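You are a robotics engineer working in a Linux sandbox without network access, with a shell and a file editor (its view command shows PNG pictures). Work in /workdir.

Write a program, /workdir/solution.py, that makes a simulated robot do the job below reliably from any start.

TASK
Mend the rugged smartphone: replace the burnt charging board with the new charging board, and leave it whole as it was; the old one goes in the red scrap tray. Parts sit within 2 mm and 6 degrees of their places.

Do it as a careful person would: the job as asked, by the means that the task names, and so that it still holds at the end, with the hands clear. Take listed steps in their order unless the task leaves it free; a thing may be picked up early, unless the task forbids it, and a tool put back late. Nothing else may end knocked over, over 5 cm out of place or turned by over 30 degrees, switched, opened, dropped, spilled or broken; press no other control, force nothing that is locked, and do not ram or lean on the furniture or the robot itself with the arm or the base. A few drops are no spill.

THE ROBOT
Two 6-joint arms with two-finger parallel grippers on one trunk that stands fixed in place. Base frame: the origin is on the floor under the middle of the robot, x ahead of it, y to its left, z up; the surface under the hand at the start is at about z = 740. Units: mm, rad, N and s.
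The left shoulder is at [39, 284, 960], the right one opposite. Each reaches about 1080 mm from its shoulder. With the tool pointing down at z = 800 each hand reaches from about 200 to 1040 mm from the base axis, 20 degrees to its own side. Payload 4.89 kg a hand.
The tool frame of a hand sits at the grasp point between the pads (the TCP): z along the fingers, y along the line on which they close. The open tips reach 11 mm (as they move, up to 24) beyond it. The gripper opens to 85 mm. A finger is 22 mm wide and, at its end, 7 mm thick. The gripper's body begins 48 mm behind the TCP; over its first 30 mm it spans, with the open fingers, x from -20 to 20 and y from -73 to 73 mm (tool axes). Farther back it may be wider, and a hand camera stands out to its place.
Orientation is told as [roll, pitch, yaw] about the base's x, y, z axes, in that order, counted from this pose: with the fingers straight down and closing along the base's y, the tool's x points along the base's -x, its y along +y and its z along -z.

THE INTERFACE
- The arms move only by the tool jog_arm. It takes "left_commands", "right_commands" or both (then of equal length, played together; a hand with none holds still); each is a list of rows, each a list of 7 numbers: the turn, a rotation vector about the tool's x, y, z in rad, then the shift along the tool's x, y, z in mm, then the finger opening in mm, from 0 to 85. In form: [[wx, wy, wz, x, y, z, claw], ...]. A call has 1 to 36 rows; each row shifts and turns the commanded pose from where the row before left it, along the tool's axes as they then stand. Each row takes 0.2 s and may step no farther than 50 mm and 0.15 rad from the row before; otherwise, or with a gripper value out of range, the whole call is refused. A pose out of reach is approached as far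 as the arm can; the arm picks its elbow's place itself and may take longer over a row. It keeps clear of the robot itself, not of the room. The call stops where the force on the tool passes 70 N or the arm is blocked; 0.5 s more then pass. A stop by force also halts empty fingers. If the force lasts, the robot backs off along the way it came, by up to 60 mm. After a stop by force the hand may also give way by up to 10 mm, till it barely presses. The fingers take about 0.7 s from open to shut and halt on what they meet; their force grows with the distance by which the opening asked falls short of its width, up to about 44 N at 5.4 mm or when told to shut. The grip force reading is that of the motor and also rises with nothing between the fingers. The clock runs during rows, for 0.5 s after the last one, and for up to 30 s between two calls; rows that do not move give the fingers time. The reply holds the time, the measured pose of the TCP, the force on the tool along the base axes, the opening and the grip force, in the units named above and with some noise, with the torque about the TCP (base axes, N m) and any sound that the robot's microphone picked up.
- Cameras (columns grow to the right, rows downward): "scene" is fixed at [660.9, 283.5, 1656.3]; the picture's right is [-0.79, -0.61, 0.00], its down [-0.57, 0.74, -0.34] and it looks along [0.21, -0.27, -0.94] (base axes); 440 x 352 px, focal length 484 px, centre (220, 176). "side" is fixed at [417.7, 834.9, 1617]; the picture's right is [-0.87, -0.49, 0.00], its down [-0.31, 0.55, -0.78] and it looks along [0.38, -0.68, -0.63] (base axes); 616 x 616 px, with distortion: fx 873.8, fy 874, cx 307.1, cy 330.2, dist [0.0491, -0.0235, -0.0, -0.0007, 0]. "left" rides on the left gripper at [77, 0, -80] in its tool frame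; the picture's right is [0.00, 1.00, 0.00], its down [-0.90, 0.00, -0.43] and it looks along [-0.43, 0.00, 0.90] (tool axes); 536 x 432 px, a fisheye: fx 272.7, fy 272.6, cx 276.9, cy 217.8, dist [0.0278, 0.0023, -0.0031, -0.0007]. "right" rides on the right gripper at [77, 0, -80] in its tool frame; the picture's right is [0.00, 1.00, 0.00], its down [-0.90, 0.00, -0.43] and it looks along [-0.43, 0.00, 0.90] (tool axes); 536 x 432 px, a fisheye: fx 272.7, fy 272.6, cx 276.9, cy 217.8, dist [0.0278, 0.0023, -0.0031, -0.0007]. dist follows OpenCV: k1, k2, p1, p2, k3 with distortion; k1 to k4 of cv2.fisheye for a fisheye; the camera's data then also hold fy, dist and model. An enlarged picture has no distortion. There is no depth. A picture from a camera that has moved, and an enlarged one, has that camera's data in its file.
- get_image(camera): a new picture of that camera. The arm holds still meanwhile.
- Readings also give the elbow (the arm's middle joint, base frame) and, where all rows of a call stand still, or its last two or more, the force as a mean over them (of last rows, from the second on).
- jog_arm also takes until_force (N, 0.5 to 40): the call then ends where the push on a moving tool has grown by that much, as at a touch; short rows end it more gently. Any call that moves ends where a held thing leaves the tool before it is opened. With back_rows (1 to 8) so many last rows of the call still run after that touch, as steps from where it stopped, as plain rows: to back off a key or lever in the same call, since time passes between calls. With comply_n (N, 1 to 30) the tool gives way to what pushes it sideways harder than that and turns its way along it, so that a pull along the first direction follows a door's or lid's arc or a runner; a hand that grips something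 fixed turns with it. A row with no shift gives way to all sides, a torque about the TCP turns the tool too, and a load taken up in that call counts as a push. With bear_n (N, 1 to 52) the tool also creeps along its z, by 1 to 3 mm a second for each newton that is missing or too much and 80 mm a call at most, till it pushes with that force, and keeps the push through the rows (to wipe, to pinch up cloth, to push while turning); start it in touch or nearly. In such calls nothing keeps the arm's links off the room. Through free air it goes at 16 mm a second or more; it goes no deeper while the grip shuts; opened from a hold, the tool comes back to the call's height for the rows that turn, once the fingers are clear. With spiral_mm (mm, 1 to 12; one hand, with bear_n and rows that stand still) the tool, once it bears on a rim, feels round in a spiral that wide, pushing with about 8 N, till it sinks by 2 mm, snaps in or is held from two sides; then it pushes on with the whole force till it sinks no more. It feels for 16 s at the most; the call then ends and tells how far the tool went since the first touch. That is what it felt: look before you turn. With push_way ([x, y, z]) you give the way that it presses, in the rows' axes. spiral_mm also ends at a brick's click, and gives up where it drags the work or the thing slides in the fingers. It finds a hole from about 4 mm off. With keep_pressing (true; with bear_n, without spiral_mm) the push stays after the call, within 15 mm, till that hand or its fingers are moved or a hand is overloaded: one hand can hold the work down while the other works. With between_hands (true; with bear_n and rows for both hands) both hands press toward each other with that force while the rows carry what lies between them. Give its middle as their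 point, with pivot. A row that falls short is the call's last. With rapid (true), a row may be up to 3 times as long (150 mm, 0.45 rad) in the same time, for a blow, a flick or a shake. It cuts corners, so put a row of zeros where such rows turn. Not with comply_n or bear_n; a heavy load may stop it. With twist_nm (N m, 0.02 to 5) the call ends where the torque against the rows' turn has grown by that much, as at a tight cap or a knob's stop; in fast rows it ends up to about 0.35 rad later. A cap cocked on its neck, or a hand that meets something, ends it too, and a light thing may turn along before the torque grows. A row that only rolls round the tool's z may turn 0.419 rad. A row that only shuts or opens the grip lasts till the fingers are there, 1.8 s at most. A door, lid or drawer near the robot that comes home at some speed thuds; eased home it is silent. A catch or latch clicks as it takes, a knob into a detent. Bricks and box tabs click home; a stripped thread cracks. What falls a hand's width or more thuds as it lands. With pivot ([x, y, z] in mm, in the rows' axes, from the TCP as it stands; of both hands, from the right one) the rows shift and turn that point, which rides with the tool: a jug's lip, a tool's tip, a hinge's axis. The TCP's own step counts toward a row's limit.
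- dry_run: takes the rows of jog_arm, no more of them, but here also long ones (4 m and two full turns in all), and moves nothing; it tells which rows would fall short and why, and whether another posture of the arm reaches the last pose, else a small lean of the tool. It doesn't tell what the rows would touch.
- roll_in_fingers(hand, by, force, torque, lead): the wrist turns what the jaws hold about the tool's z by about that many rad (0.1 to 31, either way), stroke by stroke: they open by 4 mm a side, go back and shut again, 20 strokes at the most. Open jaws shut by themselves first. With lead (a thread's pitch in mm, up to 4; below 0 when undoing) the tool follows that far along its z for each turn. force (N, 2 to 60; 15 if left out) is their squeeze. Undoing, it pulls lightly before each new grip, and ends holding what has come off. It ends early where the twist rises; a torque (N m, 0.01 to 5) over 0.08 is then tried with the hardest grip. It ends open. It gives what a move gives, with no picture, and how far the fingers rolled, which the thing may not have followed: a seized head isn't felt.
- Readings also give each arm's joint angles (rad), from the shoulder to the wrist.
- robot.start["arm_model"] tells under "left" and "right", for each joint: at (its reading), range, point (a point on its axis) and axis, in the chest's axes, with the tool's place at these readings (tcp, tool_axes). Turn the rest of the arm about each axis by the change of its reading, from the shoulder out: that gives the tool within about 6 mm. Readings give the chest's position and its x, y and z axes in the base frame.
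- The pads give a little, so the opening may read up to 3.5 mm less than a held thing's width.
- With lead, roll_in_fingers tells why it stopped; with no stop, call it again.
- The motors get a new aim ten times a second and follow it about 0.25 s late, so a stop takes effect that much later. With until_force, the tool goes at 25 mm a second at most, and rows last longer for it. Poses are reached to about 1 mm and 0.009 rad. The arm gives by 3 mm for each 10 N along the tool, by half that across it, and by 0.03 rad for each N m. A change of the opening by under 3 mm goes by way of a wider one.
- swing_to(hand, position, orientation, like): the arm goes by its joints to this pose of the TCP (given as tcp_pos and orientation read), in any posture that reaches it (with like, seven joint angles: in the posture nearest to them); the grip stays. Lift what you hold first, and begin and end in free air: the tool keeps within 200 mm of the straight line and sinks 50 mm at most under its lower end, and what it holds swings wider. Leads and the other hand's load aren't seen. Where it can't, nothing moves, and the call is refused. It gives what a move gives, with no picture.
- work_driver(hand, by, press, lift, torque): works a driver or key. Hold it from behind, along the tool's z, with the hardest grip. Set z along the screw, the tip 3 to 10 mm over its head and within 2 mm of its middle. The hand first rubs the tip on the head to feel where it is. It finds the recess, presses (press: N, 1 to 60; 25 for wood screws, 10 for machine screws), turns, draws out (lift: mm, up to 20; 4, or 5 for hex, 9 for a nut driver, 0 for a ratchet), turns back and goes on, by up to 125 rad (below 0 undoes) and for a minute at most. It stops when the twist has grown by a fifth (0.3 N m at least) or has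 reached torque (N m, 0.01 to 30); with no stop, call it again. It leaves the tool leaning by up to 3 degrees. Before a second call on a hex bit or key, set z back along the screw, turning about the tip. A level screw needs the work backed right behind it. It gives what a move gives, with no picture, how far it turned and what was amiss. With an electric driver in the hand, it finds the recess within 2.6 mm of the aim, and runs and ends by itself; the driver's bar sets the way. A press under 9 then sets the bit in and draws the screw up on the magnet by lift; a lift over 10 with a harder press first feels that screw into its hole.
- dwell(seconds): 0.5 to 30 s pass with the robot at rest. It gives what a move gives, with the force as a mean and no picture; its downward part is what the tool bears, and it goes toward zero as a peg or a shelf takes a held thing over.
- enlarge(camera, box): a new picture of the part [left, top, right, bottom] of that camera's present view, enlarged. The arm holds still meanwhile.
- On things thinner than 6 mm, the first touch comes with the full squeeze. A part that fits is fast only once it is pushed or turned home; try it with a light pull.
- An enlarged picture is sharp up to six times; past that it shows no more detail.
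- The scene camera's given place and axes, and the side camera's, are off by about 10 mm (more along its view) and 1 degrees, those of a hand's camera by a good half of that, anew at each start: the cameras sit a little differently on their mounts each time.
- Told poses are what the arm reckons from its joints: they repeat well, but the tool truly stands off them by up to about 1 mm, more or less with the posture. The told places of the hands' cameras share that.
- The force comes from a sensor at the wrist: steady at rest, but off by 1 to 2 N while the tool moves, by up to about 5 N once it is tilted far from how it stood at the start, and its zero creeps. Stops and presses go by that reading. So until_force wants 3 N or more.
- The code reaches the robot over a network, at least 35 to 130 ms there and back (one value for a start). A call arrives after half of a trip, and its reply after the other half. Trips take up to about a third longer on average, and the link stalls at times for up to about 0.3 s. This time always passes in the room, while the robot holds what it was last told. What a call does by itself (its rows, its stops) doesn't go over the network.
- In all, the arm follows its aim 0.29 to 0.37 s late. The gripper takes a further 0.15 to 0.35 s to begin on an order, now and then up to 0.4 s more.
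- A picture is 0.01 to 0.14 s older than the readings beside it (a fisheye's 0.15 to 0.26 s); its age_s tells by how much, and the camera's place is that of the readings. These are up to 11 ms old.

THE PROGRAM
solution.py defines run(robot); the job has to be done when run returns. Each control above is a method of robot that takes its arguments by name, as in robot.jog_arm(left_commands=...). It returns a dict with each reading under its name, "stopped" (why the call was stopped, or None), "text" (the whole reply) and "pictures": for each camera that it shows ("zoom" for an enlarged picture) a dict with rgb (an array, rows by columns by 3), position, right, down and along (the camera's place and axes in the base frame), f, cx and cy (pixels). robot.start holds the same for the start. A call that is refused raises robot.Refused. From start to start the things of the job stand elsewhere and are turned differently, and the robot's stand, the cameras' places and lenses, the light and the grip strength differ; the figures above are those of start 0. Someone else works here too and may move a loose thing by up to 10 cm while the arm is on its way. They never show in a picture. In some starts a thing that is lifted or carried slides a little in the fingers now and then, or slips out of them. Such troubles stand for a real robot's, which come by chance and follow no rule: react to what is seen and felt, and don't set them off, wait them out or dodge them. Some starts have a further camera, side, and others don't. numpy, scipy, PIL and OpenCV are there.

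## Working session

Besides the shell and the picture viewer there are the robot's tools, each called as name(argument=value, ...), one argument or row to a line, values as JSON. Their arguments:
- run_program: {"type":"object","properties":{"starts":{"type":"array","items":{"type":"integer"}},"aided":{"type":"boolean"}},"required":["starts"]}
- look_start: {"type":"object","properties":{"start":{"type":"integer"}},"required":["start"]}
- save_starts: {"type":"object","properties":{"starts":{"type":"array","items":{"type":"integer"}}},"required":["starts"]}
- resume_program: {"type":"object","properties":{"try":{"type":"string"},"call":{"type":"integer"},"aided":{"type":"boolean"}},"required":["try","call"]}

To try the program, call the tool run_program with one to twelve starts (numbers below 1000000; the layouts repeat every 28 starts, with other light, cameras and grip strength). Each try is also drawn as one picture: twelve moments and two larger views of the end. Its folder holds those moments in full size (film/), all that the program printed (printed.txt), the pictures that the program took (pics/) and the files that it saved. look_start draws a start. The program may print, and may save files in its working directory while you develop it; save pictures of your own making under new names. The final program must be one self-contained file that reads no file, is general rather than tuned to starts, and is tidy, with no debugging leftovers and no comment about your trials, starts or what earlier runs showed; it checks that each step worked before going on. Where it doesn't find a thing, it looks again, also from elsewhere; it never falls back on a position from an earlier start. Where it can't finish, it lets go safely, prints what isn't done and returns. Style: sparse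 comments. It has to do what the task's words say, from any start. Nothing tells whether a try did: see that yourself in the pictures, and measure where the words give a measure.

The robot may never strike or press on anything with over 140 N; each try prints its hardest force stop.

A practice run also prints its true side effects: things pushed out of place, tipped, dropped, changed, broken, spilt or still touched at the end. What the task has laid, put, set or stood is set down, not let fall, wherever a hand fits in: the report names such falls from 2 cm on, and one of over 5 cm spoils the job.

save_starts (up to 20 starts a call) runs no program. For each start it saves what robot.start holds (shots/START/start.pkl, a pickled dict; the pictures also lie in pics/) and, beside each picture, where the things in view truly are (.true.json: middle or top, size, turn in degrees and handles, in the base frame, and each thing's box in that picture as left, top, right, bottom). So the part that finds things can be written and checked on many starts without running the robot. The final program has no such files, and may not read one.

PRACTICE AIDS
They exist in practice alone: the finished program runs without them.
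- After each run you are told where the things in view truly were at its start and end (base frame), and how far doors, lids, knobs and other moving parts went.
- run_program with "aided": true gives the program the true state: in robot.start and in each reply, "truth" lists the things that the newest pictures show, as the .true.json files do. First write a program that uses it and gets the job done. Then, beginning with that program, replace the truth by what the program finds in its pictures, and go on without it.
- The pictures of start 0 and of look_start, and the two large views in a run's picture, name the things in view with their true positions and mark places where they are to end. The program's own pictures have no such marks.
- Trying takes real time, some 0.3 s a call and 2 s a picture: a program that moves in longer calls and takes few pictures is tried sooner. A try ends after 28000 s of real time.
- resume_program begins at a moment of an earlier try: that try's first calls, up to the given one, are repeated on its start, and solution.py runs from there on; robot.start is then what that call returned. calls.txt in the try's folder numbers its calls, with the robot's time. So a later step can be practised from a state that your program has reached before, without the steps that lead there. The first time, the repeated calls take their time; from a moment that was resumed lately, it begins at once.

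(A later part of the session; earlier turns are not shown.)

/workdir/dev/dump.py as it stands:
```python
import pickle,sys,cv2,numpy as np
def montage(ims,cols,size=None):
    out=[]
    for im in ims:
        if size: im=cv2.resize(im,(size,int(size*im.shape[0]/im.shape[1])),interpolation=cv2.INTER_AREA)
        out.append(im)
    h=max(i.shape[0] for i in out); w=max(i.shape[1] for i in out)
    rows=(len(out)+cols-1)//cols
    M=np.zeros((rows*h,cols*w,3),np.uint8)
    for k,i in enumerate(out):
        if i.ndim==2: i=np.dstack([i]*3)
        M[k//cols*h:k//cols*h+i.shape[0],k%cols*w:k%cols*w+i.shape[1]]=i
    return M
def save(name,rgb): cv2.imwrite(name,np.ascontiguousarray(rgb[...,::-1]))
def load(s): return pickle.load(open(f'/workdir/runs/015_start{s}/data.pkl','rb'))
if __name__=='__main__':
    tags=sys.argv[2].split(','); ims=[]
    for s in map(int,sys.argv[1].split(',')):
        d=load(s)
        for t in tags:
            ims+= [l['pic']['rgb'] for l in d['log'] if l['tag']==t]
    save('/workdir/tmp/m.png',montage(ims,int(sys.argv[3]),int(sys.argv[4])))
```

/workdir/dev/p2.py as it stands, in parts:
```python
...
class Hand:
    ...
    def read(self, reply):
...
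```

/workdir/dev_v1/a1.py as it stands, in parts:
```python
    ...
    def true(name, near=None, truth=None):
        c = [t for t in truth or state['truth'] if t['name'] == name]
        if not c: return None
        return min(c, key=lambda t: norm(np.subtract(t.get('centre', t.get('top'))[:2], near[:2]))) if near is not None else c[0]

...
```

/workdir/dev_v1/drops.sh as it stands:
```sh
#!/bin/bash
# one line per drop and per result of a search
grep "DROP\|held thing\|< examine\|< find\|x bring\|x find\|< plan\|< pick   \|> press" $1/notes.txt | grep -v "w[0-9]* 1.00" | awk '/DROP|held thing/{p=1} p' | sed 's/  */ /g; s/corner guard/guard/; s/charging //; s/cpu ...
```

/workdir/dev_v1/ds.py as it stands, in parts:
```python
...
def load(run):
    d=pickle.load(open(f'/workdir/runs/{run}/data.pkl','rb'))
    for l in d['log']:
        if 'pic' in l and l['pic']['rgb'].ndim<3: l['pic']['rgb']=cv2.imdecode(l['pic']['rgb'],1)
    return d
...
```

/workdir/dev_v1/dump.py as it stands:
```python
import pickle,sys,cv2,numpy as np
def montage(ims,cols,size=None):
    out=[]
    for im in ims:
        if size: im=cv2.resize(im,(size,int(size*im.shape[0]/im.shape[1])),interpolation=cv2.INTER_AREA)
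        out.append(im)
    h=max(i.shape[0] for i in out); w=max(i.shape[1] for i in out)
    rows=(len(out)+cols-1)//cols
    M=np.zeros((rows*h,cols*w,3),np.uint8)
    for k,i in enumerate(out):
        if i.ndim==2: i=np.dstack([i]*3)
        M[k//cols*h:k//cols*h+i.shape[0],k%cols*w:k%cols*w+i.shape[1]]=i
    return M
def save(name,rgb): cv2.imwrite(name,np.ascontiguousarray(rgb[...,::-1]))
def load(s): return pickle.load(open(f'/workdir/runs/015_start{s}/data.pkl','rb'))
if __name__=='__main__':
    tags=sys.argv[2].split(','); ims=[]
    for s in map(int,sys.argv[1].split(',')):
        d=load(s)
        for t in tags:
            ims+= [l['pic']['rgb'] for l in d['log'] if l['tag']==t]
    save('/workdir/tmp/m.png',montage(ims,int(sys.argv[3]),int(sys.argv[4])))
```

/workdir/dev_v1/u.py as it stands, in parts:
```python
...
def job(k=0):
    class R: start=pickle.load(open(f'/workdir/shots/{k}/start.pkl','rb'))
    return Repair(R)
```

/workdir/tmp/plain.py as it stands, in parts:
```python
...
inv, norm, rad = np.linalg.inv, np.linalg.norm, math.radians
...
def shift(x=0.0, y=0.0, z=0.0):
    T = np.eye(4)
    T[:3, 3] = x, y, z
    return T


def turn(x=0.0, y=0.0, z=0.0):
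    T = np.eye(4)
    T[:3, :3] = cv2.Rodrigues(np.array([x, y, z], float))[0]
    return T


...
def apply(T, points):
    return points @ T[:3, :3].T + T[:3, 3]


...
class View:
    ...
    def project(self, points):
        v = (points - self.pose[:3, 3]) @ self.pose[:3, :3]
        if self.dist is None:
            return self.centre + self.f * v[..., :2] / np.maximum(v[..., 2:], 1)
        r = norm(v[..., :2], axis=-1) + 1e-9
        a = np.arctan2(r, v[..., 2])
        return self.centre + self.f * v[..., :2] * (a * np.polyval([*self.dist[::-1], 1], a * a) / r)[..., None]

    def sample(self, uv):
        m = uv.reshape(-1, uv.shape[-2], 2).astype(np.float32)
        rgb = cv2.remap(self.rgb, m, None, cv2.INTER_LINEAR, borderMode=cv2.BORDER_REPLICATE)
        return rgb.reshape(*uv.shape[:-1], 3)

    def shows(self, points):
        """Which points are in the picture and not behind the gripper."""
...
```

View /workdir/tmp/m.png

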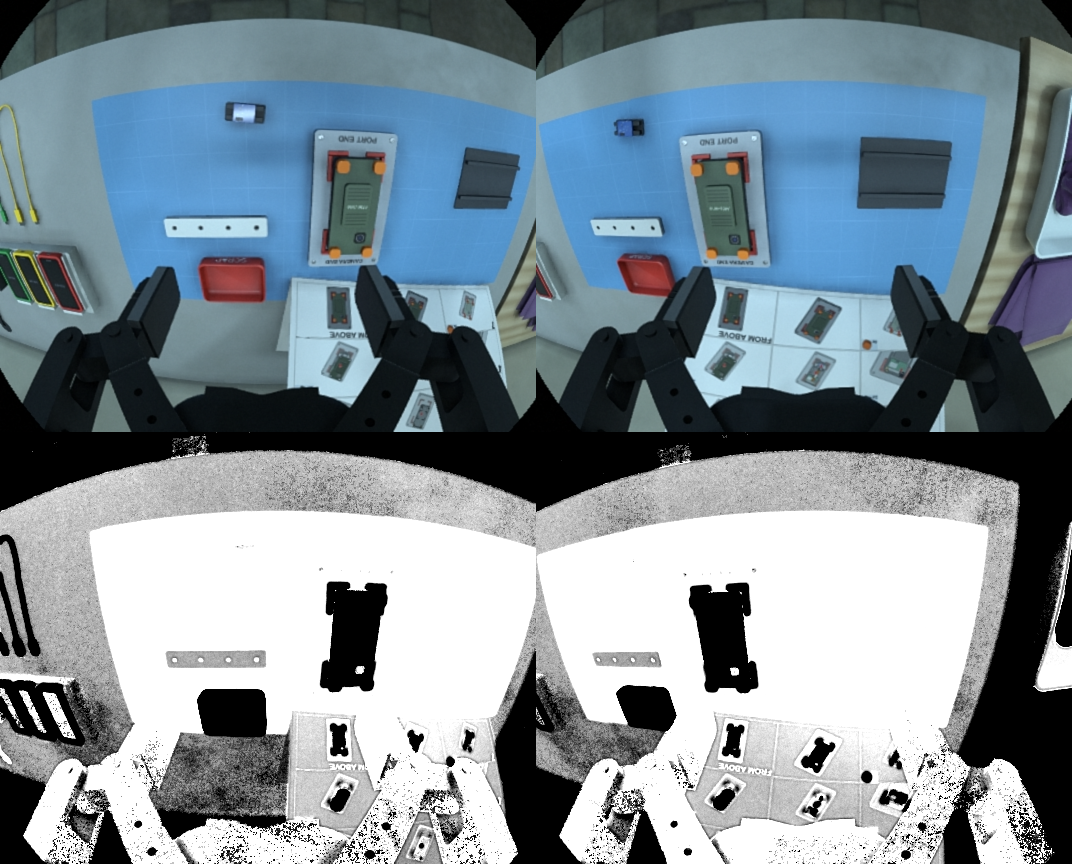

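```bash
cd /workdir; ls shots | sort -n | tr '\n' ' '; echo; ls shots/0 shots/0/pics; python -c "
import json;d=json.load(open('shots/0/pics/000_left.true.json'));print(json.dumps(d)[:2500])"; cat dev/ds.py; cat dev/h.py; ls runs/*/data.pkl | wc -l
```

```text
0 1 2 3 4 5 6 7 8 9 10 11 12 13 14 15 16 17 18 19 20 21 22 23 24 25 26 27 
shots/0:
pics
start.pkl

shots/0/pics:
000_left.json
000_left.png
000_left.true.json
000_right.json
000_right.png
000_right.true.json
000_scene.json
000_scene.png
000_scene.true.json
000_side.json
000_side.png
000_side.true.json
{"time_s": 0.0, "things": [{"name": "charging board", "centre": [736.0, -25.0, 753.0], "size": [26.0, 22.0, 5.0], "yaw": -55.0, "tilt": 0, "foot_top_z": [751.0, 756.0], "box": [141, 261, 157, 273]}, {"name": "back cover", "centre": [787.0, 100.0, 774.0], "size": [62.0, 136.0, 10.0], "yaw": -90.0, "tilt": 0, "foot_top_z": [769.0, 779.0], "box": [193, 269, 232, 325]}, {"name": "rugged phone frame", "centre": [787.0, 100.0, 763.0], "size": [62.0, 136.0, 18.0], "yaw": -90.0, "tilt": 0, "foot_top_z": [754.0, 772.0], "box": [193, 264, 234, 321]}, {"name": "camera module", "centre": [828.0, 112.0, 768.0], "size": [14.0, 14.0, 9.0], "yaw": -90.0, "tilt": 0, "foot_top_z": [763.0, 772.0], "box": [218, 312, 226, 318]}, {"name": "corner guard", "centre": [847.0, 123.0, 774.0], "size": [15.0, 15.0, 15.0], "yaw": -90.0, "tilt": 0, "foot_top_z": [766.0, 781.0], "box": [224, 320, 233, 328]}, {"name": "corner guard", "centre": [847.0, 77.0, 774.0], "size": [15.0, 15.0, 15.0], "yaw": -90.0, "tilt": 0, "foot_top_z": [766.0, 781.0], "box": [201, 319, 211, 327]}, {"name": "corner guard", "centre": [727.0, 123.0, 774.0], "size": [15.0, 15.0, 15.0], "yaw": -90.0, "tilt": 0, "foot_top_z": [766.0, 781.0], "box": [216, 271, 226, 281]}, {"name":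 "corner guard", "centre": [727.0, 77.0, 774.0], "size": [15.0, 15.0, 15.0], "yaw": -90.0, "tilt": 0, "foot_top_z": [766.0, 781.0], "box": [190, 270, 200, 280]}, {"name": "red scrap tray", "top": [912.0, -70.0, 744.0], "size": [94.0, 69.0], "yaw": -90.0}, {"name": "spares rest", "centre": [736.0, -25.0, 745.0], "size": [50.0, 24.0, 11.0], "yaw": -55.0, "tilt": 0, "foot_top_z": [740.0, 751.0], "box": [139, 255, 161, 276]}, {"name": "yellow lead", "centre": [681.0, -467.0, 742.0], "corners": [[779.0, -492.0, 744.0], [781.0, -444.0, 744.0], [601.0, -449.0, 742.0], [604.0, -486.0, 742.0]], "top_z": 744.0, "box": [-11, 201, 22, 269]}, {"name": "pin block", "centre": [822.0, -90.0, 745.0], "size": [150.0, 30.0, 10.0], "yaw": -90.0, "tilt": 0, "foot_top_z": [740.0, 750.0], "box": [102, 287, 135, 303]}, {"name": "cover rest", "centre": [747.0, 345.0, 745.0], "size": [130.0, 100.0, 11.0], "yaw": -90.0, "tilt": 0, "foot_top_z": [740.0, 751.0], "box": [309, 249, 383, 294]}, {"name": "yellow small plug", "centre": [799.0, -444.0, 744.0], "size": [13.0, 8.0, 38.0], "yaw": -90.0, "tilt": 90, "foot_top_z": [740.0, 748.0], "box": [21, 268, 29, 281]}, {"name": "yellow wide plug", "centre": [799.0, -492.0, 744.0], "size": [16.0, 9.0, 43.0], "yaw": -90.0, "tilt
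import pickle,sys,cv2,numpy as np
sys.path.insert(0,'/workdir/dev')
from dump import montage,save
def load(run):
    d=pickle.load(open(f'/workdir/runs/{run}/data.pkl','rb'))
    for l in d['log']:
        if 'pic' in l and l['pic']['rgb'].ndim<3: l['pic']['rgb']=cv2.imdecode(l['pic']['rgb'],1)
    return d
def label(im,t):
    im=im.copy(); cv2.putText(im,t,(4,18),0,0.6,(255,255,0),1,cv2.LINE_AA); return im
if __name__=='__main__':
    d=load(sys.argv[1])
    if len(sys.argv)==2: print([(i,l['tag']) for i,l in enumerate(d['log'])])
    else: save('/workdir/tmp/m.png',montage([label(d['log'][i]['pic']['rgb'],f"{i} {d['log'][i]['tag']}") for i in map(int,sys.argv[2].split(','))],int(sys.argv[3]),int(sys.argv[4])))


# ---------------- development harness ----------------
import os, pickle, time, traceback, zlib
_run = run
np.set_printoptions(precision=2, suppress=True, linewidth=220)
NAMES = {'corner guard': 'corner guard', 'back cover': 'back cover', 'link cable': 'link cable', 'loudspeaker': 'loudspeaker',
         'burnt charging board': 'burnt charging board', 'new charging board': 'charging board', 'pin block': 'pin block',
         'cover rest': 'cover rest', 'scrap tray': 'red scrap tray', 'phone': 'rugged phone frame'}
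S = dict(depth=0, t=0.0, truth=[], calls=0, log=[], tag='', drops=0, carries=0)
T0 = time.time()
NOTES = open('notes.txt', 'w')


def say(*a):
    print(f"{S['calls']:4d} {S['t']:6.1f} {time.time() - T0:4.0f} " + '  ' * S['depth'], *a, file=NOTES, flush=True)


def brief(v):
    if isinstance(v, Thing): return v.name
    if isinstance(v, Grasp): return f'G({brief(v.pose @ DOWN)} w{v.width:.0f} {v.worth:.2f})'
    if isinstance(v, Place): return f'P({v.base.name})'
    if isinstance(v, Fit): return f'F({brief(v.pose)} sh{v.share:.2f} sc{v.score:.0f})'
    if isinstance(v, View): return 'V'
    if isinstance(v, np.ndarray) and v.shape == (4, 4):
        if v[2, 2] < -0.6 and False: v = v @ DOWN
        return '[%.1f %.1f %.1f|%.0f %.0f %.0f]' % (*v[:3, 3], *np.degrees(spin(v)))
    if isinstance(v, np.ndarray): return str(v.round(1).tolist())
    if isinstance(v, (list, tuple)): return '(' + ' '.join(brief(x) for x in v[:4]) + ('..' if len(v) > 4 else '') + ')'
    if isinstance(v, float): return f'{v:.2f}'
    return str(v)


def versus(thing, pose):
    name = NAMES.get(thing.name.rstrip(' 1234'))
    c = apply(pose, (thing.points.min(0) + thing.points.max(0)) / 2)
    cands = [t for t in S['truth'] if t['name'] == name]
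    if not cands: return ''
    t = min(cands, key=lambda t: norm(np.subtract(t.get('centre', t.get('top'))[:2], c[:2])))
    e = c - t.get('centre', t.get('top'))
    if 'centre' not in t or name == 'rugged phone frame': e[2] = 0
    return f" {'!!' if norm(e) > 2 else ''}err {e.round(1).tolist()} true {t.get('centre', t.get('top'))} yaw {t['yaw'] + 90} tilt {t.get('tilt')} (mine {math.degrees(heading(pose)):.0f} {math.degrees(tilt(pose)):.0f})"


class Proxy:
    def __init__(self, robot):
        self.robot, self.start, self.Refused = robot, robot.start, robot.Refused

    def __getattr__(self, name):
        def call(*a, **k):
            r = getattr(self.robot, name)(*a, **k)
            S['calls'] += 1
            S['t'], S['force'] = r.get('time_s', S['t']), r.get('left_force', S.get('force'))
            if name in ('get_image', 'enlarge'):
                S['truth'] = r.get('truth', [])
            heard = [l for l in r.get('text', '').split('\n') if l.startswith('heard')]
            if (r.get('stopped') and 'as much as was asked' not in r['stopped']) or heard:
                say('.', str(r.get('stopped')).split(': ')[-1][:60], heard or '', r['left_tcp_pos'], r['left_force'], r['left_opening'])
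            return r
        return call


def traced(cls, name, quiet=False):
    f = getattr(cls, name)

    def g(self, *a, **k):
        if not quiet: say(f'> {name}', *map(brief, a))
        S['depth'] += 1
        t0 = time.process_time()
        old, S['tag'] = S['tag'], f'{name} {a[0].name}' if a and isinstance(a[0], Thing) else S['tag']
        try:
            r = f(self, *a, **k)
        except BaseException as e:
            say('x', name, repr(e))
            raise
        finally:
            S['depth'] -= 1
            S['tag'] = old
        extra = ''
        if a and isinstance(a[0], Thing):
            if name in ('glance', 'examine', 'find', 'locate') and a[0].pose is not None: extra = brief(a[0].pose) + versus(a[0], a[0].pose)
            if name == 'in_hand': extra = 'moved ' + brief(a[1].pose @ inv(r.pose)) + versus(a[0], self.hand.pose @ inv(r.pose))
            if name == 'identify': extra = versus(a[0], r.pose)
        if name == 'gauge' and r: extra = f'table {self.table:.1f} mount {self.mount[:3, 3]} {np.degrees(spin(self.mount))} ' + brief(self.phone.pose) + versus(self.phone, self.phone.pose)
        dt = time.process_time() - t0
        say(f'< {name}', a[0].name if quiet and a and isinstance(a[0], Thing) else '', brief(r) if r is not None else '', extra, f'cpu {dt:.1f}' if dt > 1 else '')
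        return r
    setattr(cls, name, g)


for _n in ('gauge', 'examine', 'find', 'bring', 'deliver', 'pick', 'press', 'set_aside', 'nudge'):
    if hasattr(Repair, _n): traced(Repair, _n)
for _n in ('glance', 'identify', 'in_hand', 'plan', 'free_spots', 'guesses'):
    if hasattr(Repair, _n): traced(Repair, _n, True)

_fit = fit
def fit(model, views, pose, freedom, reach=4.0, axes=np.eye(4)):
    r = _fit(model, views, pose, freedom, reach, axes)
    if S['tag'].split(' ')[0] in ('glance', 'in_hand'): say('fit', brief(r))
    return r

_View = View.__init__
def _init(self, picture, tool, opening, mount):
    _View(self, picture, tool, opening, mount)
    pic = dict(picture); pic['rgb'] = cv2.imencode('.png', pic['rgb'])[1]
    S['log'].append(dict(tag=f"{S['calls']} {S['tag']}", pic=pic, T=tool.copy(), opening=opening, mount=mount.copy(), truth=S['truth'], poses={t.name: t.pose for t in S['job'].things} if 'job' in S else {}))
View.__init__ = _init

_centre, _feel = Hand.centre, Hand.feel
def centre(self, goal):
    if self.holds is not None and S['drops'] < MOST and S['rng'].random() < 0.15 * CHANCE.get(S['tag'][8:].rstrip(' 1234'), 0):
        S['drops'] += 1
        say('#### DROP at hover')
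        self.grip(self.holds + 12); self.grip(0)
        raise Upset
    _centre(self, goal)
    S['goal'], S['f0'], S['off0'] = goal, np.array(S['force']), (self.pose - goal)[:2, 3]
def feel(self, z, force=3):
    r = _feel(self, z, force)
    if S['tag'].startswith('deliver') and 'goal' in S:
        say('feel', S['tag'][8:], r, self.sound, 'dz %.1f' % (self.pose[2, 3] - z), 'before', S['off0'], 'after', (self.pose - S['goal'])[:2, 3], 'df', np.array(S['force']) - S['f0'])
    return r
Hand.centre, Hand.feel = centre, feel

_travel = Repair.travel
def _drop(self, goal, stay_up=False, **options):
    hand = self.hand
    if hand.holds is not None and S['tag'].startswith('deliver'):
        S['carries'] += 1
        name = S['tag'][8:]
        if S['drops'] < MOST and S['rng'].random() < CHANCE.get(name.rstrip(' 1234'), 0):
            S['drops'] += 1
            real = hand.play
            def play(rows, **k):
                i = int(S['rng'].integers(0, max(1, len(rows) - 5)))
                say('#### DROP', name, 'row', i, 'of', len(rows))
                rows = rows[:i] + [r[:6] + [min(85.0, hand.holds + 12)] for r in rows[i:i + 5]]
                hand.holds = None
                real(rows)
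                real([[0.0] * 7])
                raise Upset
            hand.play = play
            try:
                return _travel(self, goal, stay_up, **options)
            finally:
                del hand.play
    return _travel(self, goal, stay_up, **options)
Repair.travel = _drop


_prepare = Repair.prepare
def prepare(self):
    S['job'] = self
    return _prepare(self)
Repair.prepare = prepare


def run(robot):
    S['rng'] = np.random.default_rng(zlib.crc32(robot.start['pictures']['left']['rgb'].tobytes()) + SEED)
    try:
        _run(Proxy(robot))
    except BaseException:
        say(traceback.format_exc())
        print(traceback.format_exc()[-700:])
    finally:
        print('calls', S['calls'], 't', S['t'], 'cpu', round(time.process_time()), 'drops', S['drops'])
        pickle.dump(dict(log=S['log']), open('data.pkl', 'wb'))
74
```

save_starts(
  starts=[1008,1009,1010,1011,1012,1013,1014,1015,1016,1017,1018,1019,1020,1021,1022,1023,1024,1025,1026,1027],
)

```text
shots/1008: start.pkl, pics/000_scene.true.json, pics/000_right.true.json, pics/000_left.true.json, pics/000_side.true.json
shots/1009: start.pkl, pics/000_scene.true.json, pics/000_right.true.json, pics/000_left.true.json, pics/000_side.true.json
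shots/1010: start.pkl, pics/000_scene.true.json, pics/000_right.true.json, pics/000_left.true.json, pics/000_side.true.json
shots/1011: start.pkl, pics/000_scene.true.json, pics/000_right.true.json, pics/000_left.true.json, pics/000_side.true.json
shots/1012: start.pkl, pics/000_scene.true.json, pics/000_right.true.json, pics/000_left.true.json, pics/000_side.true.json
shots/1013: start.pkl, pics/000_scene.true.json, pics/000_right.true.json, pics/000_left.true.json, pics/000_side.true.json
shots/1014: start.pkl, pics/000_scene.true.json, pics/000_right.true.json, pics/000_left.true.json, pics/000_side.true.json
shots/1015: start.pkl, pics/000_scene.true.json, pics/000_right.true.json, pics/000_left.true.json, pics/000_side.true.json
shots/1016: start.pkl, pics/000_scene.true.json, pics/000_right.true.json, pics/000_left.true.json, pics/000_side.true.json
shots/1017: start.pkl, pics/000_scene.true.json, pics/000_right.true.json, pics/000_left.true.json, pics/000_side.true.json
shots/1018: start.pkl, pics/000_scene.true.json, pics/000_right.true.json, pics/000_left.true.json, pics/000_side.true.json
shots/1019: start.pkl, pics/000_scene.true.json, pics/000_right.true.json, pics/000_left.true.json, pics/000_side.true.json
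shots/1020: start.pkl, pics/000_scene.true.json, pics/000_right.true.json, pics/000_left.true.json, pics/000_side.true.json
shots/1021: start.pkl, pics/000_scene.true.json, pics/000_right.true.json, pics/000_left.true.json, pics/000_side.true.json
shots/1022: start.pkl, pics/000_scene.true.json, pics/000_right.true.json, pics/000_left.true.json, pics/000_side.true.json
shots/1023: start.pkl, pics/000_scene.true.json, pics/000_right.true.json, pics/000_left.true.json, pics/000_side.true.json
shots/1024: start.pkl, pics/000_scene.true.json, pics/000_right.true.json, pics/000_left.true.json, pics/000_side.true.json
shots/1025: start.pkl, pics/000_scene.true.json, pics/000_right.true.json, pics/000_left.true.json, pics/000_side.true.json
shots/1026: start.pkl, pics/000_scene.true.json, pics/000_right.true.json, pics/000_left.true.json, pics/000_side.true.json
shots/1027: start.pkl, pics/000_scene.true.json, pics/000_right.true.json, pics/000_left.true.json, pics/000_side.true.json
```

save_starts(
  starts=[1028,1029,1030,1031,1032,1033,1034,1035,1036,1037,1038,1039,1040,1041,1042,1043,1044,1045,1046,1047],
)

```text
shots/1028: start.pkl, pics/000_scene.true.json, pics/000_right.true.json, pics/000_left.true.json, pics/000_side.true.json
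shots/1029: start.pkl, pics/000_scene.true.json, pics/000_right.true.json, pics/000_left.true.json, pics/000_side.true.json
shots/1030: start.pkl, pics/000_scene.true.json, pics/000_right.true.json, pics/000_left.true.json, pics/000_side.true.json
shots/1031: start.pkl, pics/000_scene.true.json, pics/000_right.true.json, pics/000_left.true.json, pics/000_side.true.json
shots/1032: start.pkl, pics/000_scene.true.json, pics/000_right.true.json, pics/000_left.true.json, pics/000_side.true.json
shots/1033: start.pkl, pics/000_scene.true.json, pics/000_right.true.json, pics/000_left.true.json, pics/000_side.true.json
shots/1034: start.pkl, pics/000_scene.true.json, pics/000_right.true.json, pics/000_left.true.json, pics/000_side.true.json
shots/1035: start.pkl, pics/000_scene.true.json, pics/000_right.true.json, pics/000_left.true.json, pics/000_side.true.json
shots/1036: start.pkl, pics/000_scene.true.json, pics/000_right.true.json, pics/000_left.true.json, pics/000_side.true.json
shots/1037: start.pkl, pics/000_scene.true.json, pics/000_right.true.json, pics/000_left.true.json, pics/000_side.true.json
shots/1038: start.pkl, pics/000_scene.true.json, pics/000_right.true.json, pics/000_left.true.json, pics/000_side.true.json
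shots/1039: start.pkl, pics/000_scene.true.json, pics/000_right.true.json, pics/000_left.true.json, pics/000_side.true.json
shots/1040: start.pkl, pics/000_scene.true.json, pics/000_right.true.json, pics/000_left.true.json, pics/000_side.true.json
shots/1041: start.pkl, pics/000_scene.true.json, pics/000_right.true.json, pics/000_left.true.json, pics/000_side.true.json
shots/1042: start.pkl, pics/000_scene.true.json, pics/000_right.true.json, pics/000_left.true.json, pics/000_side.true.json
shots/1043: start.pkl, pics/000_scene.true.json, pics/000_right.true.json, pics/000_left.true.json, pics/000_side.true.json
shots/1044: start.pkl, pics/000_scene.true.json, pics/000_right.true.json, pics/000_left.true.json, pics/000_side.true.json
shots/1045: start.pkl, pics/000_scene.true.json, pics/000_right.true.json, pics/000_left.true.json, pics/000_side.true.json
shots/1046: start.pkl, pics/000_scene.true.json, pics/000_right.true.json, pics/000_left.true.json, pics/000_side.true.json
shots/1047: start.pkl, pics/000_scene.true.json, pics/000_right.true.json, pics/000_left.true.json, pics/000_side.true.json
```

save_starts(
  starts=[1048,1049,1050,1051,1052,1053,1054,1055,1056,1057,1058,1059,1060,1061,1062,1063,1064,1065,1066,1067],
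)

```text
shots/1048: start.pkl, pics/000_scene.true.json, pics/000_right.true.json, pics/000_left.true.json, pics/000_side.true.json
shots/1049: start.pkl, pics/000_scene.true.json, pics/000_right.true.json, pics/000_left.true.json, pics/000_side.true.json
shots/1050: start.pkl, pics/000_scene.true.json, pics/000_right.true.json, pics/000_left.true.json, pics/000_side.true.json
shots/1051: start.pkl, pics/000_scene.true.json, pics/000_right.true.json, pics/000_left.true.json, pics/000_side.true.json
shots/1052: start.pkl, pics/000_scene.true.json, pics/000_right.true.json, pics/000_left.true.json, pics/000_side.true.json
shots/1053: start.pkl, pics/000_scene.true.json, pics/000_right.true.json, pics/000_left.true.json, pics/000_side.true.json
shots/1054: start.pkl, pics/000_scene.true.json, pics/000_right.true.json, pics/000_left.true.json, pics/000_side.true.json
shots/1055: start.pkl, pics/000_scene.true.json, pics/000_right.true.json, pics/000_left.true.json, pics/000_side.true.json
shots/1056: start.pkl, pics/000_scene.true.json, pics/000_right.true.json, pics/000_left.true.json, pics/000_side.true.json
shots/1057: start.pkl, pics/000_scene.true.json, pics/000_right.true.json, pics/000_left.true.json, pics/000_side.true.json
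shots/1058: start.pkl, pics/000_scene.true.json, pics/000_right.true.json, pics/000_left.true.json, pics/000_side.true.json
shots/1059: start.pkl, pics/000_scene.true.json, pics/000_right.true.json, pics/000_left.true.json, pics/000_side.true.json
shots/1060: start.pkl, pics/000_scene.true.json, pics/000_right.true.json, pics/000_left.true.json, pics/000_side.true.json
shots/1061: start.pkl, pics/000_scene.true.json, pics/000_right.true.json, pics/000_left.true.json, pics/000_side.true.json
shots/1062: start.pkl, pics/000_scene.true.json, pics/000_right.true.json, pics/000_left.true.json, pics/000_side.true.json
shots/1063: start.pkl, pics/000_scene.true.json, pics/000_right.true.json, pics/000_left.true.json, pics/000_side.true.json
shots/1064: start.pkl, pics/000_scene.true.json, pics/000_right.true.json, pics/000_left.true.json, pics/000_side.true.json
shots/1065: start.pkl, pics/000_scene.true.json, pics/000_right.true.json, pics/000_left.true.json, pics/000_side.true.json
shots/1066: start.pkl, pics/000_scene.true.json, pics/000_right.true.json, pics/000_left.true.json, pics/000_side.true.json
shots/1067: start.pkl, pics/000_scene.true.json, pics/000_right.true.json, pics/000_left.true.json, pics/000_side.true.json
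```

save_starts(
  starts=[1068,1069,1070,1071,1072,1073,1074,1075,1076,1077,1078,1079,1080,1081,1082,1083,1084,1085,1086,1087],
)

```text
shots/1068: start.pkl, pics/000_scene.true.json, pics/000_right.true.json, pics/000_left.true.json, pics/000_side.true.json
shots/1069: start.pkl, pics/000_scene.true.json, pics/000_right.true.json, pics/000_left.true.json, pics/000_side.true.json
shots/1070: start.pkl, pics/000_scene.true.json, pics/000_right.true.json, pics/000_left.true.json, pics/000_side.true.json
shots/1071: start.pkl, pics/000_scene.true.json, pics/000_right.true.json, pics/000_left.true.json, pics/000_side.true.json
shots/1072: start.pkl, pics/000_scene.true.json, pics/000_right.true.json, pics/000_left.true.json, pics/000_side.true.json
shots/1073: start.pkl, pics/000_scene.true.json, pics/000_right.true.json, pics/000_left.true.json, pics/000_side.true.json
shots/1074: start.pkl, pics/000_scene.true.json, pics/000_right.true.json, pics/000_left.true.json, pics/000_side.true.json
shots/1075: start.pkl, pics/000_scene.true.json, pics/000_right.true.json, pics/000_left.true.json, pics/000_side.true.json
shots/1076: start.pkl, pics/000_scene.true.json, pics/000_right.true.json, pics/000_left.true.json, pics/000_side.true.json
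shots/1077: start.pkl, pics/000_scene.true.json, pics/000_right.true.json, pics/000_left.true.json, pics/000_side.true.json
shots/1078: start.pkl, pics/000_scene.true.json, pics/000_right.true.json, pics/000_left.true.json, pics/000_side.true.json
shots/1079: start.pkl, pics/000_scene.true.json, pics/000_right.true.json, pics/000_left.true.json, pics/000_side.true.json
shots/1080: start.pkl, pics/000_scene.true.json, pics/000_right.true.json, pics/000_left.true.json, pics/000_side.true.json
shots/1081: start.pkl, pics/000_scene.true.json, pics/000_right.true.json, pics/000_left.true.json, pics/000_side.true.json
shots/1082: start.pkl, pics/000_scene.true.json, pics/000_right.true.json, pics/000_left.true.json, pics/000_side.true.json
shots/1083: start.pkl, pics/000_scene.true.json, pics/000_right.true.json, pics/000_left.true.json, pics/000_side.true.json
shots/1084: start.pkl, pics/000_scene.true.json, pics/000_right.true.json, pics/000_left.true.json, pics/000_side.true.json
shots/1085: start.pkl, pics/000_scene.true.json, pics/000_right.true.json, pics/000_left.true.json, pics/000_side.true.json
shots/1086: start.pkl, pics/000_scene.true.json, pics/000_right.true.json, pics/000_left.true.json, pics/000_side.true.json
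shots/1087: start.pkl, pics/000_scene.true.json, pics/000_right.true.json, pics/000_left.true.json, pics/000_side.true.json
```

```bash
cd /workdir; cat > dev/cast.py <<'E'
exec(open('/workdir/dev/u.py').read())
import json,os
rows=[]
for s in sorted(map(int,os.listdir('shots'))):
    j=job(s); v=j.lens
    tr={t['name']:t for c in ('scene','right','left') for t in json.load(open(f'shots/{s}/pics/000_{c}.true.json'))['things']}
    if 'rugged phone frame' not in tr: print(s,'no phone'); continue
    ph=tr['rugged phone frame']; P=shift(*ph['centre'][:2],740)@turn(z=rad(ph['yaw']+90))
    def col(pts):
        pts=np.array(pts,float); ok=v.shows(pts)
        if ok.sum()<3: return np.full(3,np.nan)
        return np.median(v.sample(v.project(pts)[None])[0][ok],0)
    m=col(apply(P,np.array([(x,y,0) for x in range(-120,60,10) for y in (-85,85,95,-95)],float)))
    g=col(apply(P,np.array([(x,y,14) for x in range(-90,30,5) for y in (-45,45)],float)))
    r=tr.get('cover rest'); 
    rr=col([np.array(r['centre'])+[x,y,-2] for x in (-10,0,10) for y in (-30,0,30)]) if r else np.full(3,np.nan)
    c=col(apply(P,np.array([(x,y,35) for x in range(-30,30,10) for y in (-15,0,15)],float)))
    rows.append(np.r_[s,m,g,rr,c,ph['yaw']+90])
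a=np.array(rows); np.save('tmp/cast.npy',a)
def hs(x): 
    h=cv2.cvtColor(np.float32(x)[None],cv2.COLOR_RGB2HSV)[0]; return h
for name,k in (('mat',1),('jig',4),('rest',7),('cover',10)):
    x=a[:,k:k+3]; x=x[np.isfinite(x[:,0])]
    print(name,len(x)); 
    print('  G',np.percentile(x[:,1],[0,5,50,95,100])); print('  R/G',np.percentile(x[:,0]/x[:,1],[0,5,50,95,100])); print('  B/G',np.percentile(x[:,2]/x[:,1],[0,5,50,95,100]))
    print('  sat',np.percentile(hs(x)[:,1],[0,5,50,95,100]),'hue',np.percentile(hs(x)[:,0],[0,5,50,95,100]))
    for ref,q in (('mat',1),('jig',4)):
        y=a[:,k:k+3]/a[:,q:q+3]; y=y[np.isfinite(y[:,0])]
        print('   /',ref,'G',np.percentile(y[:,1],[0,5,50,95,100]),'R/G',np.percentile(y[:,0]/y[:,1],[0,5,50,95,100]),'B/G',np.percentile(y[:,2]/y[:,1],[0,5,50,95,100]))
o=np.argsort(a[:,6]/a[:,4]); print(a[o[:8]].round(0).astype(int)); print(a[o[-8:]].round(0).astype(int))
o=np.argsort(a[:,2]); print(a[o[:6]].round(0).astype(int)); print(a[o[-6:]].round(0).astype(int)); print(np.unique(a[:,-1]))
E
python dev/cast.py
```

```text
mat 108
  G [ 85.08 110.48 136.25 166.06 203.68]
  R/G [0.58 0.66 0.7  0.75 0.76]
  B/G [1.13 1.15 1.2  1.28 1.36]
  sat [0.33 0.35 0.42 0.48 0.57] hue [199.8  200.99 204.61 208.08 210.11]
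   / mat G [1. 1. 1. 1. 1.] R/G [1. 1. 1. 1. 1.] B/G [1. 1. 1. 1. 1.]
   / jig G [0.88 0.91 0.98 1.63 3.22] R/G [0.41 0.57 0.71 0.79 0.97] B/G [1.   1.14 1.22 1.45 2.31]
jig 108
  G [ 43.79  79.2  137.2  168.11 212.63]
  R/G [0.72 0.85 1.   1.2  1.63]
  B/G [0.54 0.86 0.98 1.08 1.21]
  sat [0.01 0.02 0.06 0.39 0.67] hue [  0.19  12.56  70.73 224.33 359.67]
   / mat G [0.31 0.61 1.02 1.1  1.14] R/G [1.03 1.26 1.41 1.76 2.43] B/G [0.43 0.69 0.82 0.88 1.  ]
   / jig G [1. 1. 1. 1. 1.] R/G [1. 1. 1. 1. 1.] B/G [1. 1. 1. 1. 1.]
rest 102
  G [ 52.41  60.34  70.53  89.59 103.98]
  R/G [0.81 0.93 0.99 1.06 1.1 ]
  B/G [0.92 0.94 0.98 1.05 1.08]
  sat [0.   0.01 0.05 0.13 0.25] hue [  2.99  21.44 105.7  226.54 349.09]
   / mat G [0.45 0.47 0.52 0.61 0.75] R/G [1.34 1.37 1.41 1.44 1.46] B/G [0.79 0.8  0.82 0.83 0.86]
   / jig G [0.43 0.45 0.5  0.83 1.63] R/G [0.59 0.78 0.99 1.12 1.39] B/G [0.82 0.93 1.01 1.25 1.9 ]
cover 80
  G [ 27.39  50.99  77.92 100.69 105.62]
  R/G [0.73 0.84 0.9  0.96 1.07]
  B/G [0.64 0.71 0.75 0.89 0.99]
  sat [0.06 0.17 0.25 0.29 0.36] hue [ 42.02  71.57  86.02 117.51 173.24]
   / mat G [0.19 0.39 0.59 0.65 0.7 ] R/G [1.21 1.24 1.27 1.36 1.44] B/G [0.57 0.59 0.62 0.73 0.81]
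   / jig G [0.24 0.39 0.58 0.75 1.11] R/G [0.57 0.82 0.9  1.02 1.14] B/G [0.6  0.7  0.76 0.96 1.07]
[[                1048                   87                  129                  161                  121                   74                   40                   58                   60
                    62 -9223372036854775808 -9223372036854775808 -9223372036854775808                    0]
 [                1049                   91                  142                  179                  118                   81                   64                   64                   71
                    74 -9223372036854775808 -9223372036854775808 -9223372036854775808                    0]
 [                1022                   88                  134                  165                  111                   81                   62                   64                   67
                    68 -9223372036854775808 -9223372036854775808 -9223372036854775808                    0]
 [                1080                   97                  139                  166                  142                  118                   80                   71                   72
                    69                   70                   78                   57                    0]
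 [                  22                  112                  173                  223                  167                  116                   99                   82                   90
                    96                   83                  102                   83                    0]
 [                1015                   79                  116                  140                  120                   78                   74                   54                   55
                    54 -9223372036854775808 -9223372036854775808 -9223372036854775808                    0]
 [                1037                   99                  145                  178                   94                   92                   69                   72                   75
                    74                   72                   83                   63                    0]
 [                1039                   90                  133                  170                  100                   83                   79                   65                   70
                    73                   66                   76                   60                    0]]
[[                   9                  107                  155                  186                   97                  111                  117                   74                   77
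                    76 -9223372036854775808 -9223372036854775808 -9223372036854775808                    0]
 [                1066                   93                  138                  171                  115                  138                  142                   71                   74
                    73                   78                   91                   71                    0]
 [                1010                   97                  137                  167                   65                   68                   81                   68                   71
                    72                   65                   76                   58                    0]
 [                1071                  112                  184                  239                  152                  183                  195                   74                   91
                    98 -9223372036854775808 -9223372036854775808 -9223372036854775808                    0]
 [                1076                   91                  128                  150                  106                  127                  140                   63                   62
                    60                   71                   78                   56                    0]
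 [                  26                   97                  166                  227                  133                  162                  185 -9223372036854775808 -9223372036854775808
  -9223372036854775808                   72                   98                   88                    0]
 [                1020                  105                  150                  172                  102                  142                  160                   75                   75
                    69 -9223372036854775808 -9223372036854775808 -9223372036854775808                    0]
 [                1023                   57                   85                  103                   57                   78                   94                   60                   63
                    63                   46                   55                   40                    0]]
[[1023   57   85  103   57   78   94   60   63   63   46   55   40    0]
 [1064   65   95  122   96   98  101   52   55   58   50   58   44    0]
 [1056   71   98  119  107  110  108   53   52   51   54   60   44    0]
 [1032   77  107  124   99   96   88   66   65   61   59   65   45    0]
 [   7   79  109  130   93  103  111   64   62   59   71   76   55    0]
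 [  20   79  110  141  112  113  116   67   68   69   56   62   48    0]]
[[                  26                   97                  166                  227                  133                  162                  185 -9223372036854775808 -9223372036854775808
  -9223372036854775808                   72                   98                   88                    0]
 [                1074                  119                  167                  197                  185                  169                  160                   87                   87
                    85 -9223372036854775808 -9223372036854775808 -9223372036854775808                    0]
 [                  22                  112                  173                  223                  167                  116                   99                   82                   90
                    96                   83                  102                   83                    0]
 [                1071                  112                  184                  239                  152                  183                  195                   74                   91
                    98 -9223372036854775808 -9223372036854775808 -9223372036854775808                    0]
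 [                1009                  134                  185                  218                  216                  193                  184                   99                   97
                    93 -9223372036854775808 -9223372036854775808 -9223372036854775808                    0]
 [                   3                  153                  204                  237                  220                  213                  205                  107                  104
                   100 -9223372036854775808 -9223372036854775808 -9223372036854775808                    0]]
[0.]/workdir/dev/cast.py:30: RuntimeWarning: invalid value encountered in cast
  o=np.argsort(a[:,6]/a[:,4]); print(a[o[:8]].round(0).astype(int)); print(a[o[-8:]].round(0).astype(int))
/workdir/dev/cast.py:31: RuntimeWarning: invalid value encountered in cast
  o=np.argsort(a[:,2]); print(a[o[:6]].round(0).astype(int)); print(a[o[-6:]].round(0).astype(int)); print(np.unique(a[:,-1]))
```

```bash
cd /workdir; grep -n "70 N\|force" runs/029_start20/notes.txt | cut -c1-250 | head; cat dev/odd.sh; cat dev/drops.sh
```

```text
188: 218  390.6  566      . the force on the tool passed its limit at 70 N (the readings  [760.8, 202.4, 782.5] [-0.1, -1.3, 1.2] 0.0
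270: 310  555.3  789      . the force on the tool changed by as much as was asked; the c ['heard: snap'] [744.3, 150.1, 789.2] [1.0, -0.2, -0.9] 25.8
287: 330  584.1  822      . the force on the tool changed by as much as was asked; the c ['heard: snap'] [780.5, 145.0, 790.3] [-0.5, -0.4, 1.0] 9.9
320: 372  644.7  890      . the force on the tool changed by as much as was asked; the c ['heard: snap'] [726.7, 173.4, 798.2] [-0.5, 0.3, -1.2] 15.0
337: 391  671.3  923      . the force on the tool changed by as much as was asked; the c ['heard: snap'] [727.4, 127.0, 798.0] [0.2, 1.4, -1.3] 15.0
354: 417  705.3  965      . the force on the tool changed by as much as was asked; the c ['heard: snap'] [847.2, 173.6, 798.2] [-1.2, -0.1, -0.2] 15.0
371: 438  733.0  996      . the force on the tool changed by as much as was asked; the c ['heard: snap'] [847.3, 126.9, 798.6] [-0.5, 0.5, -0.6] 15.0
#!/bin/bash
# odd.sh RUNDIR : only the unusual lines
grep -v "fit F\|> pick\|> deliver\|< deliver\|< bring\|heard: pop\|heard: snap\| feel " $1/notes.txt | awk '/> bring/{b=$0; next} /< glance.*True/ && !/!!/{next} /< in_hand/ && !/!!/ {next} /< plan.*w[0-9]+ 1.00/{next} /< pick  G/{next} {if(b){print b; b=""} print}' | cut -c1-${2:-200}
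#!/bin/bash
# one line per drop and per result of a search
grep "DROP\|held thing\|< examine\|> find\|x bring\|x find\|< plan\|< pick   \|> press\|> nudge\|glance.*False" $1/notes.txt | grep -v "w[0-9]* 1.00" | awk '/DROP|held thing|False|> press/{p=1} p' | sed 's/  */ /g; s/corner guard/guard/; s/charging //; s/cpu.*//; s/\(examine F(.*)\) \[[^]]*\] \(!*err\)/\1 \2/; s/(mine.*//' | cut -d' ' -f2,5- | cut -c1-${2:-150}
```

```bash
cd /workdir; cat > tmp/a.py <<'E'
exec(open('/workdir/dev/u.py').read())
for r in ('029_start26','029_start3','029_start20','028_start1'):
    d=load(r); out=[]
    for l in d['log'][1:]:
        rgb=l['pic']['rgb'].astype(np.float32); 
        h,s,v=np.moveaxis(cv2.cvtColor(rgb,cv2.COLOR_RGB2HSV),-1,0)
        m=(abs(h-205)<15)&(s>0.3)&(v>60)
        if m.mean()>0.3: 
            x=rgb[m]; out.append(np.r_[np.median(x/x[:,1:2],0)[::2],np.median(x[:,1])])
    print(r,len(out)); print(np.percentile(out,[0,10,50,90,100],axis=0).T)
E
python tmp/a.py
```

```text
029_start26 16
[[  0.56   0.57   0.58   0.59   0.6 ]
 [  1.38   1.38   1.4    1.41   1.41]
 [ 77.    84.5   97.   110.   114.  ]]
029_start3 75
[[  0.72   0.73   0.75   0.78   0.79]
 [  1.16   1.16   1.17   1.18   1.19]
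 [ 86.   105.4  128.   150.6  175.  ]]
029_start20 58
[[  0.7    0.72   0.75   0.76   0.77]
 [  1.22   1.23   1.24   1.26   1.27]
 [ 89.    93.1  106.5  121.   125.  ]]
028_start1 79
[[  0.66   0.67   0.69   0.71   0.73]
 [  1.24   1.25   1.26   1.28   1.28]
 [ 75.    84.8   98.   116.   124.  ]]
```

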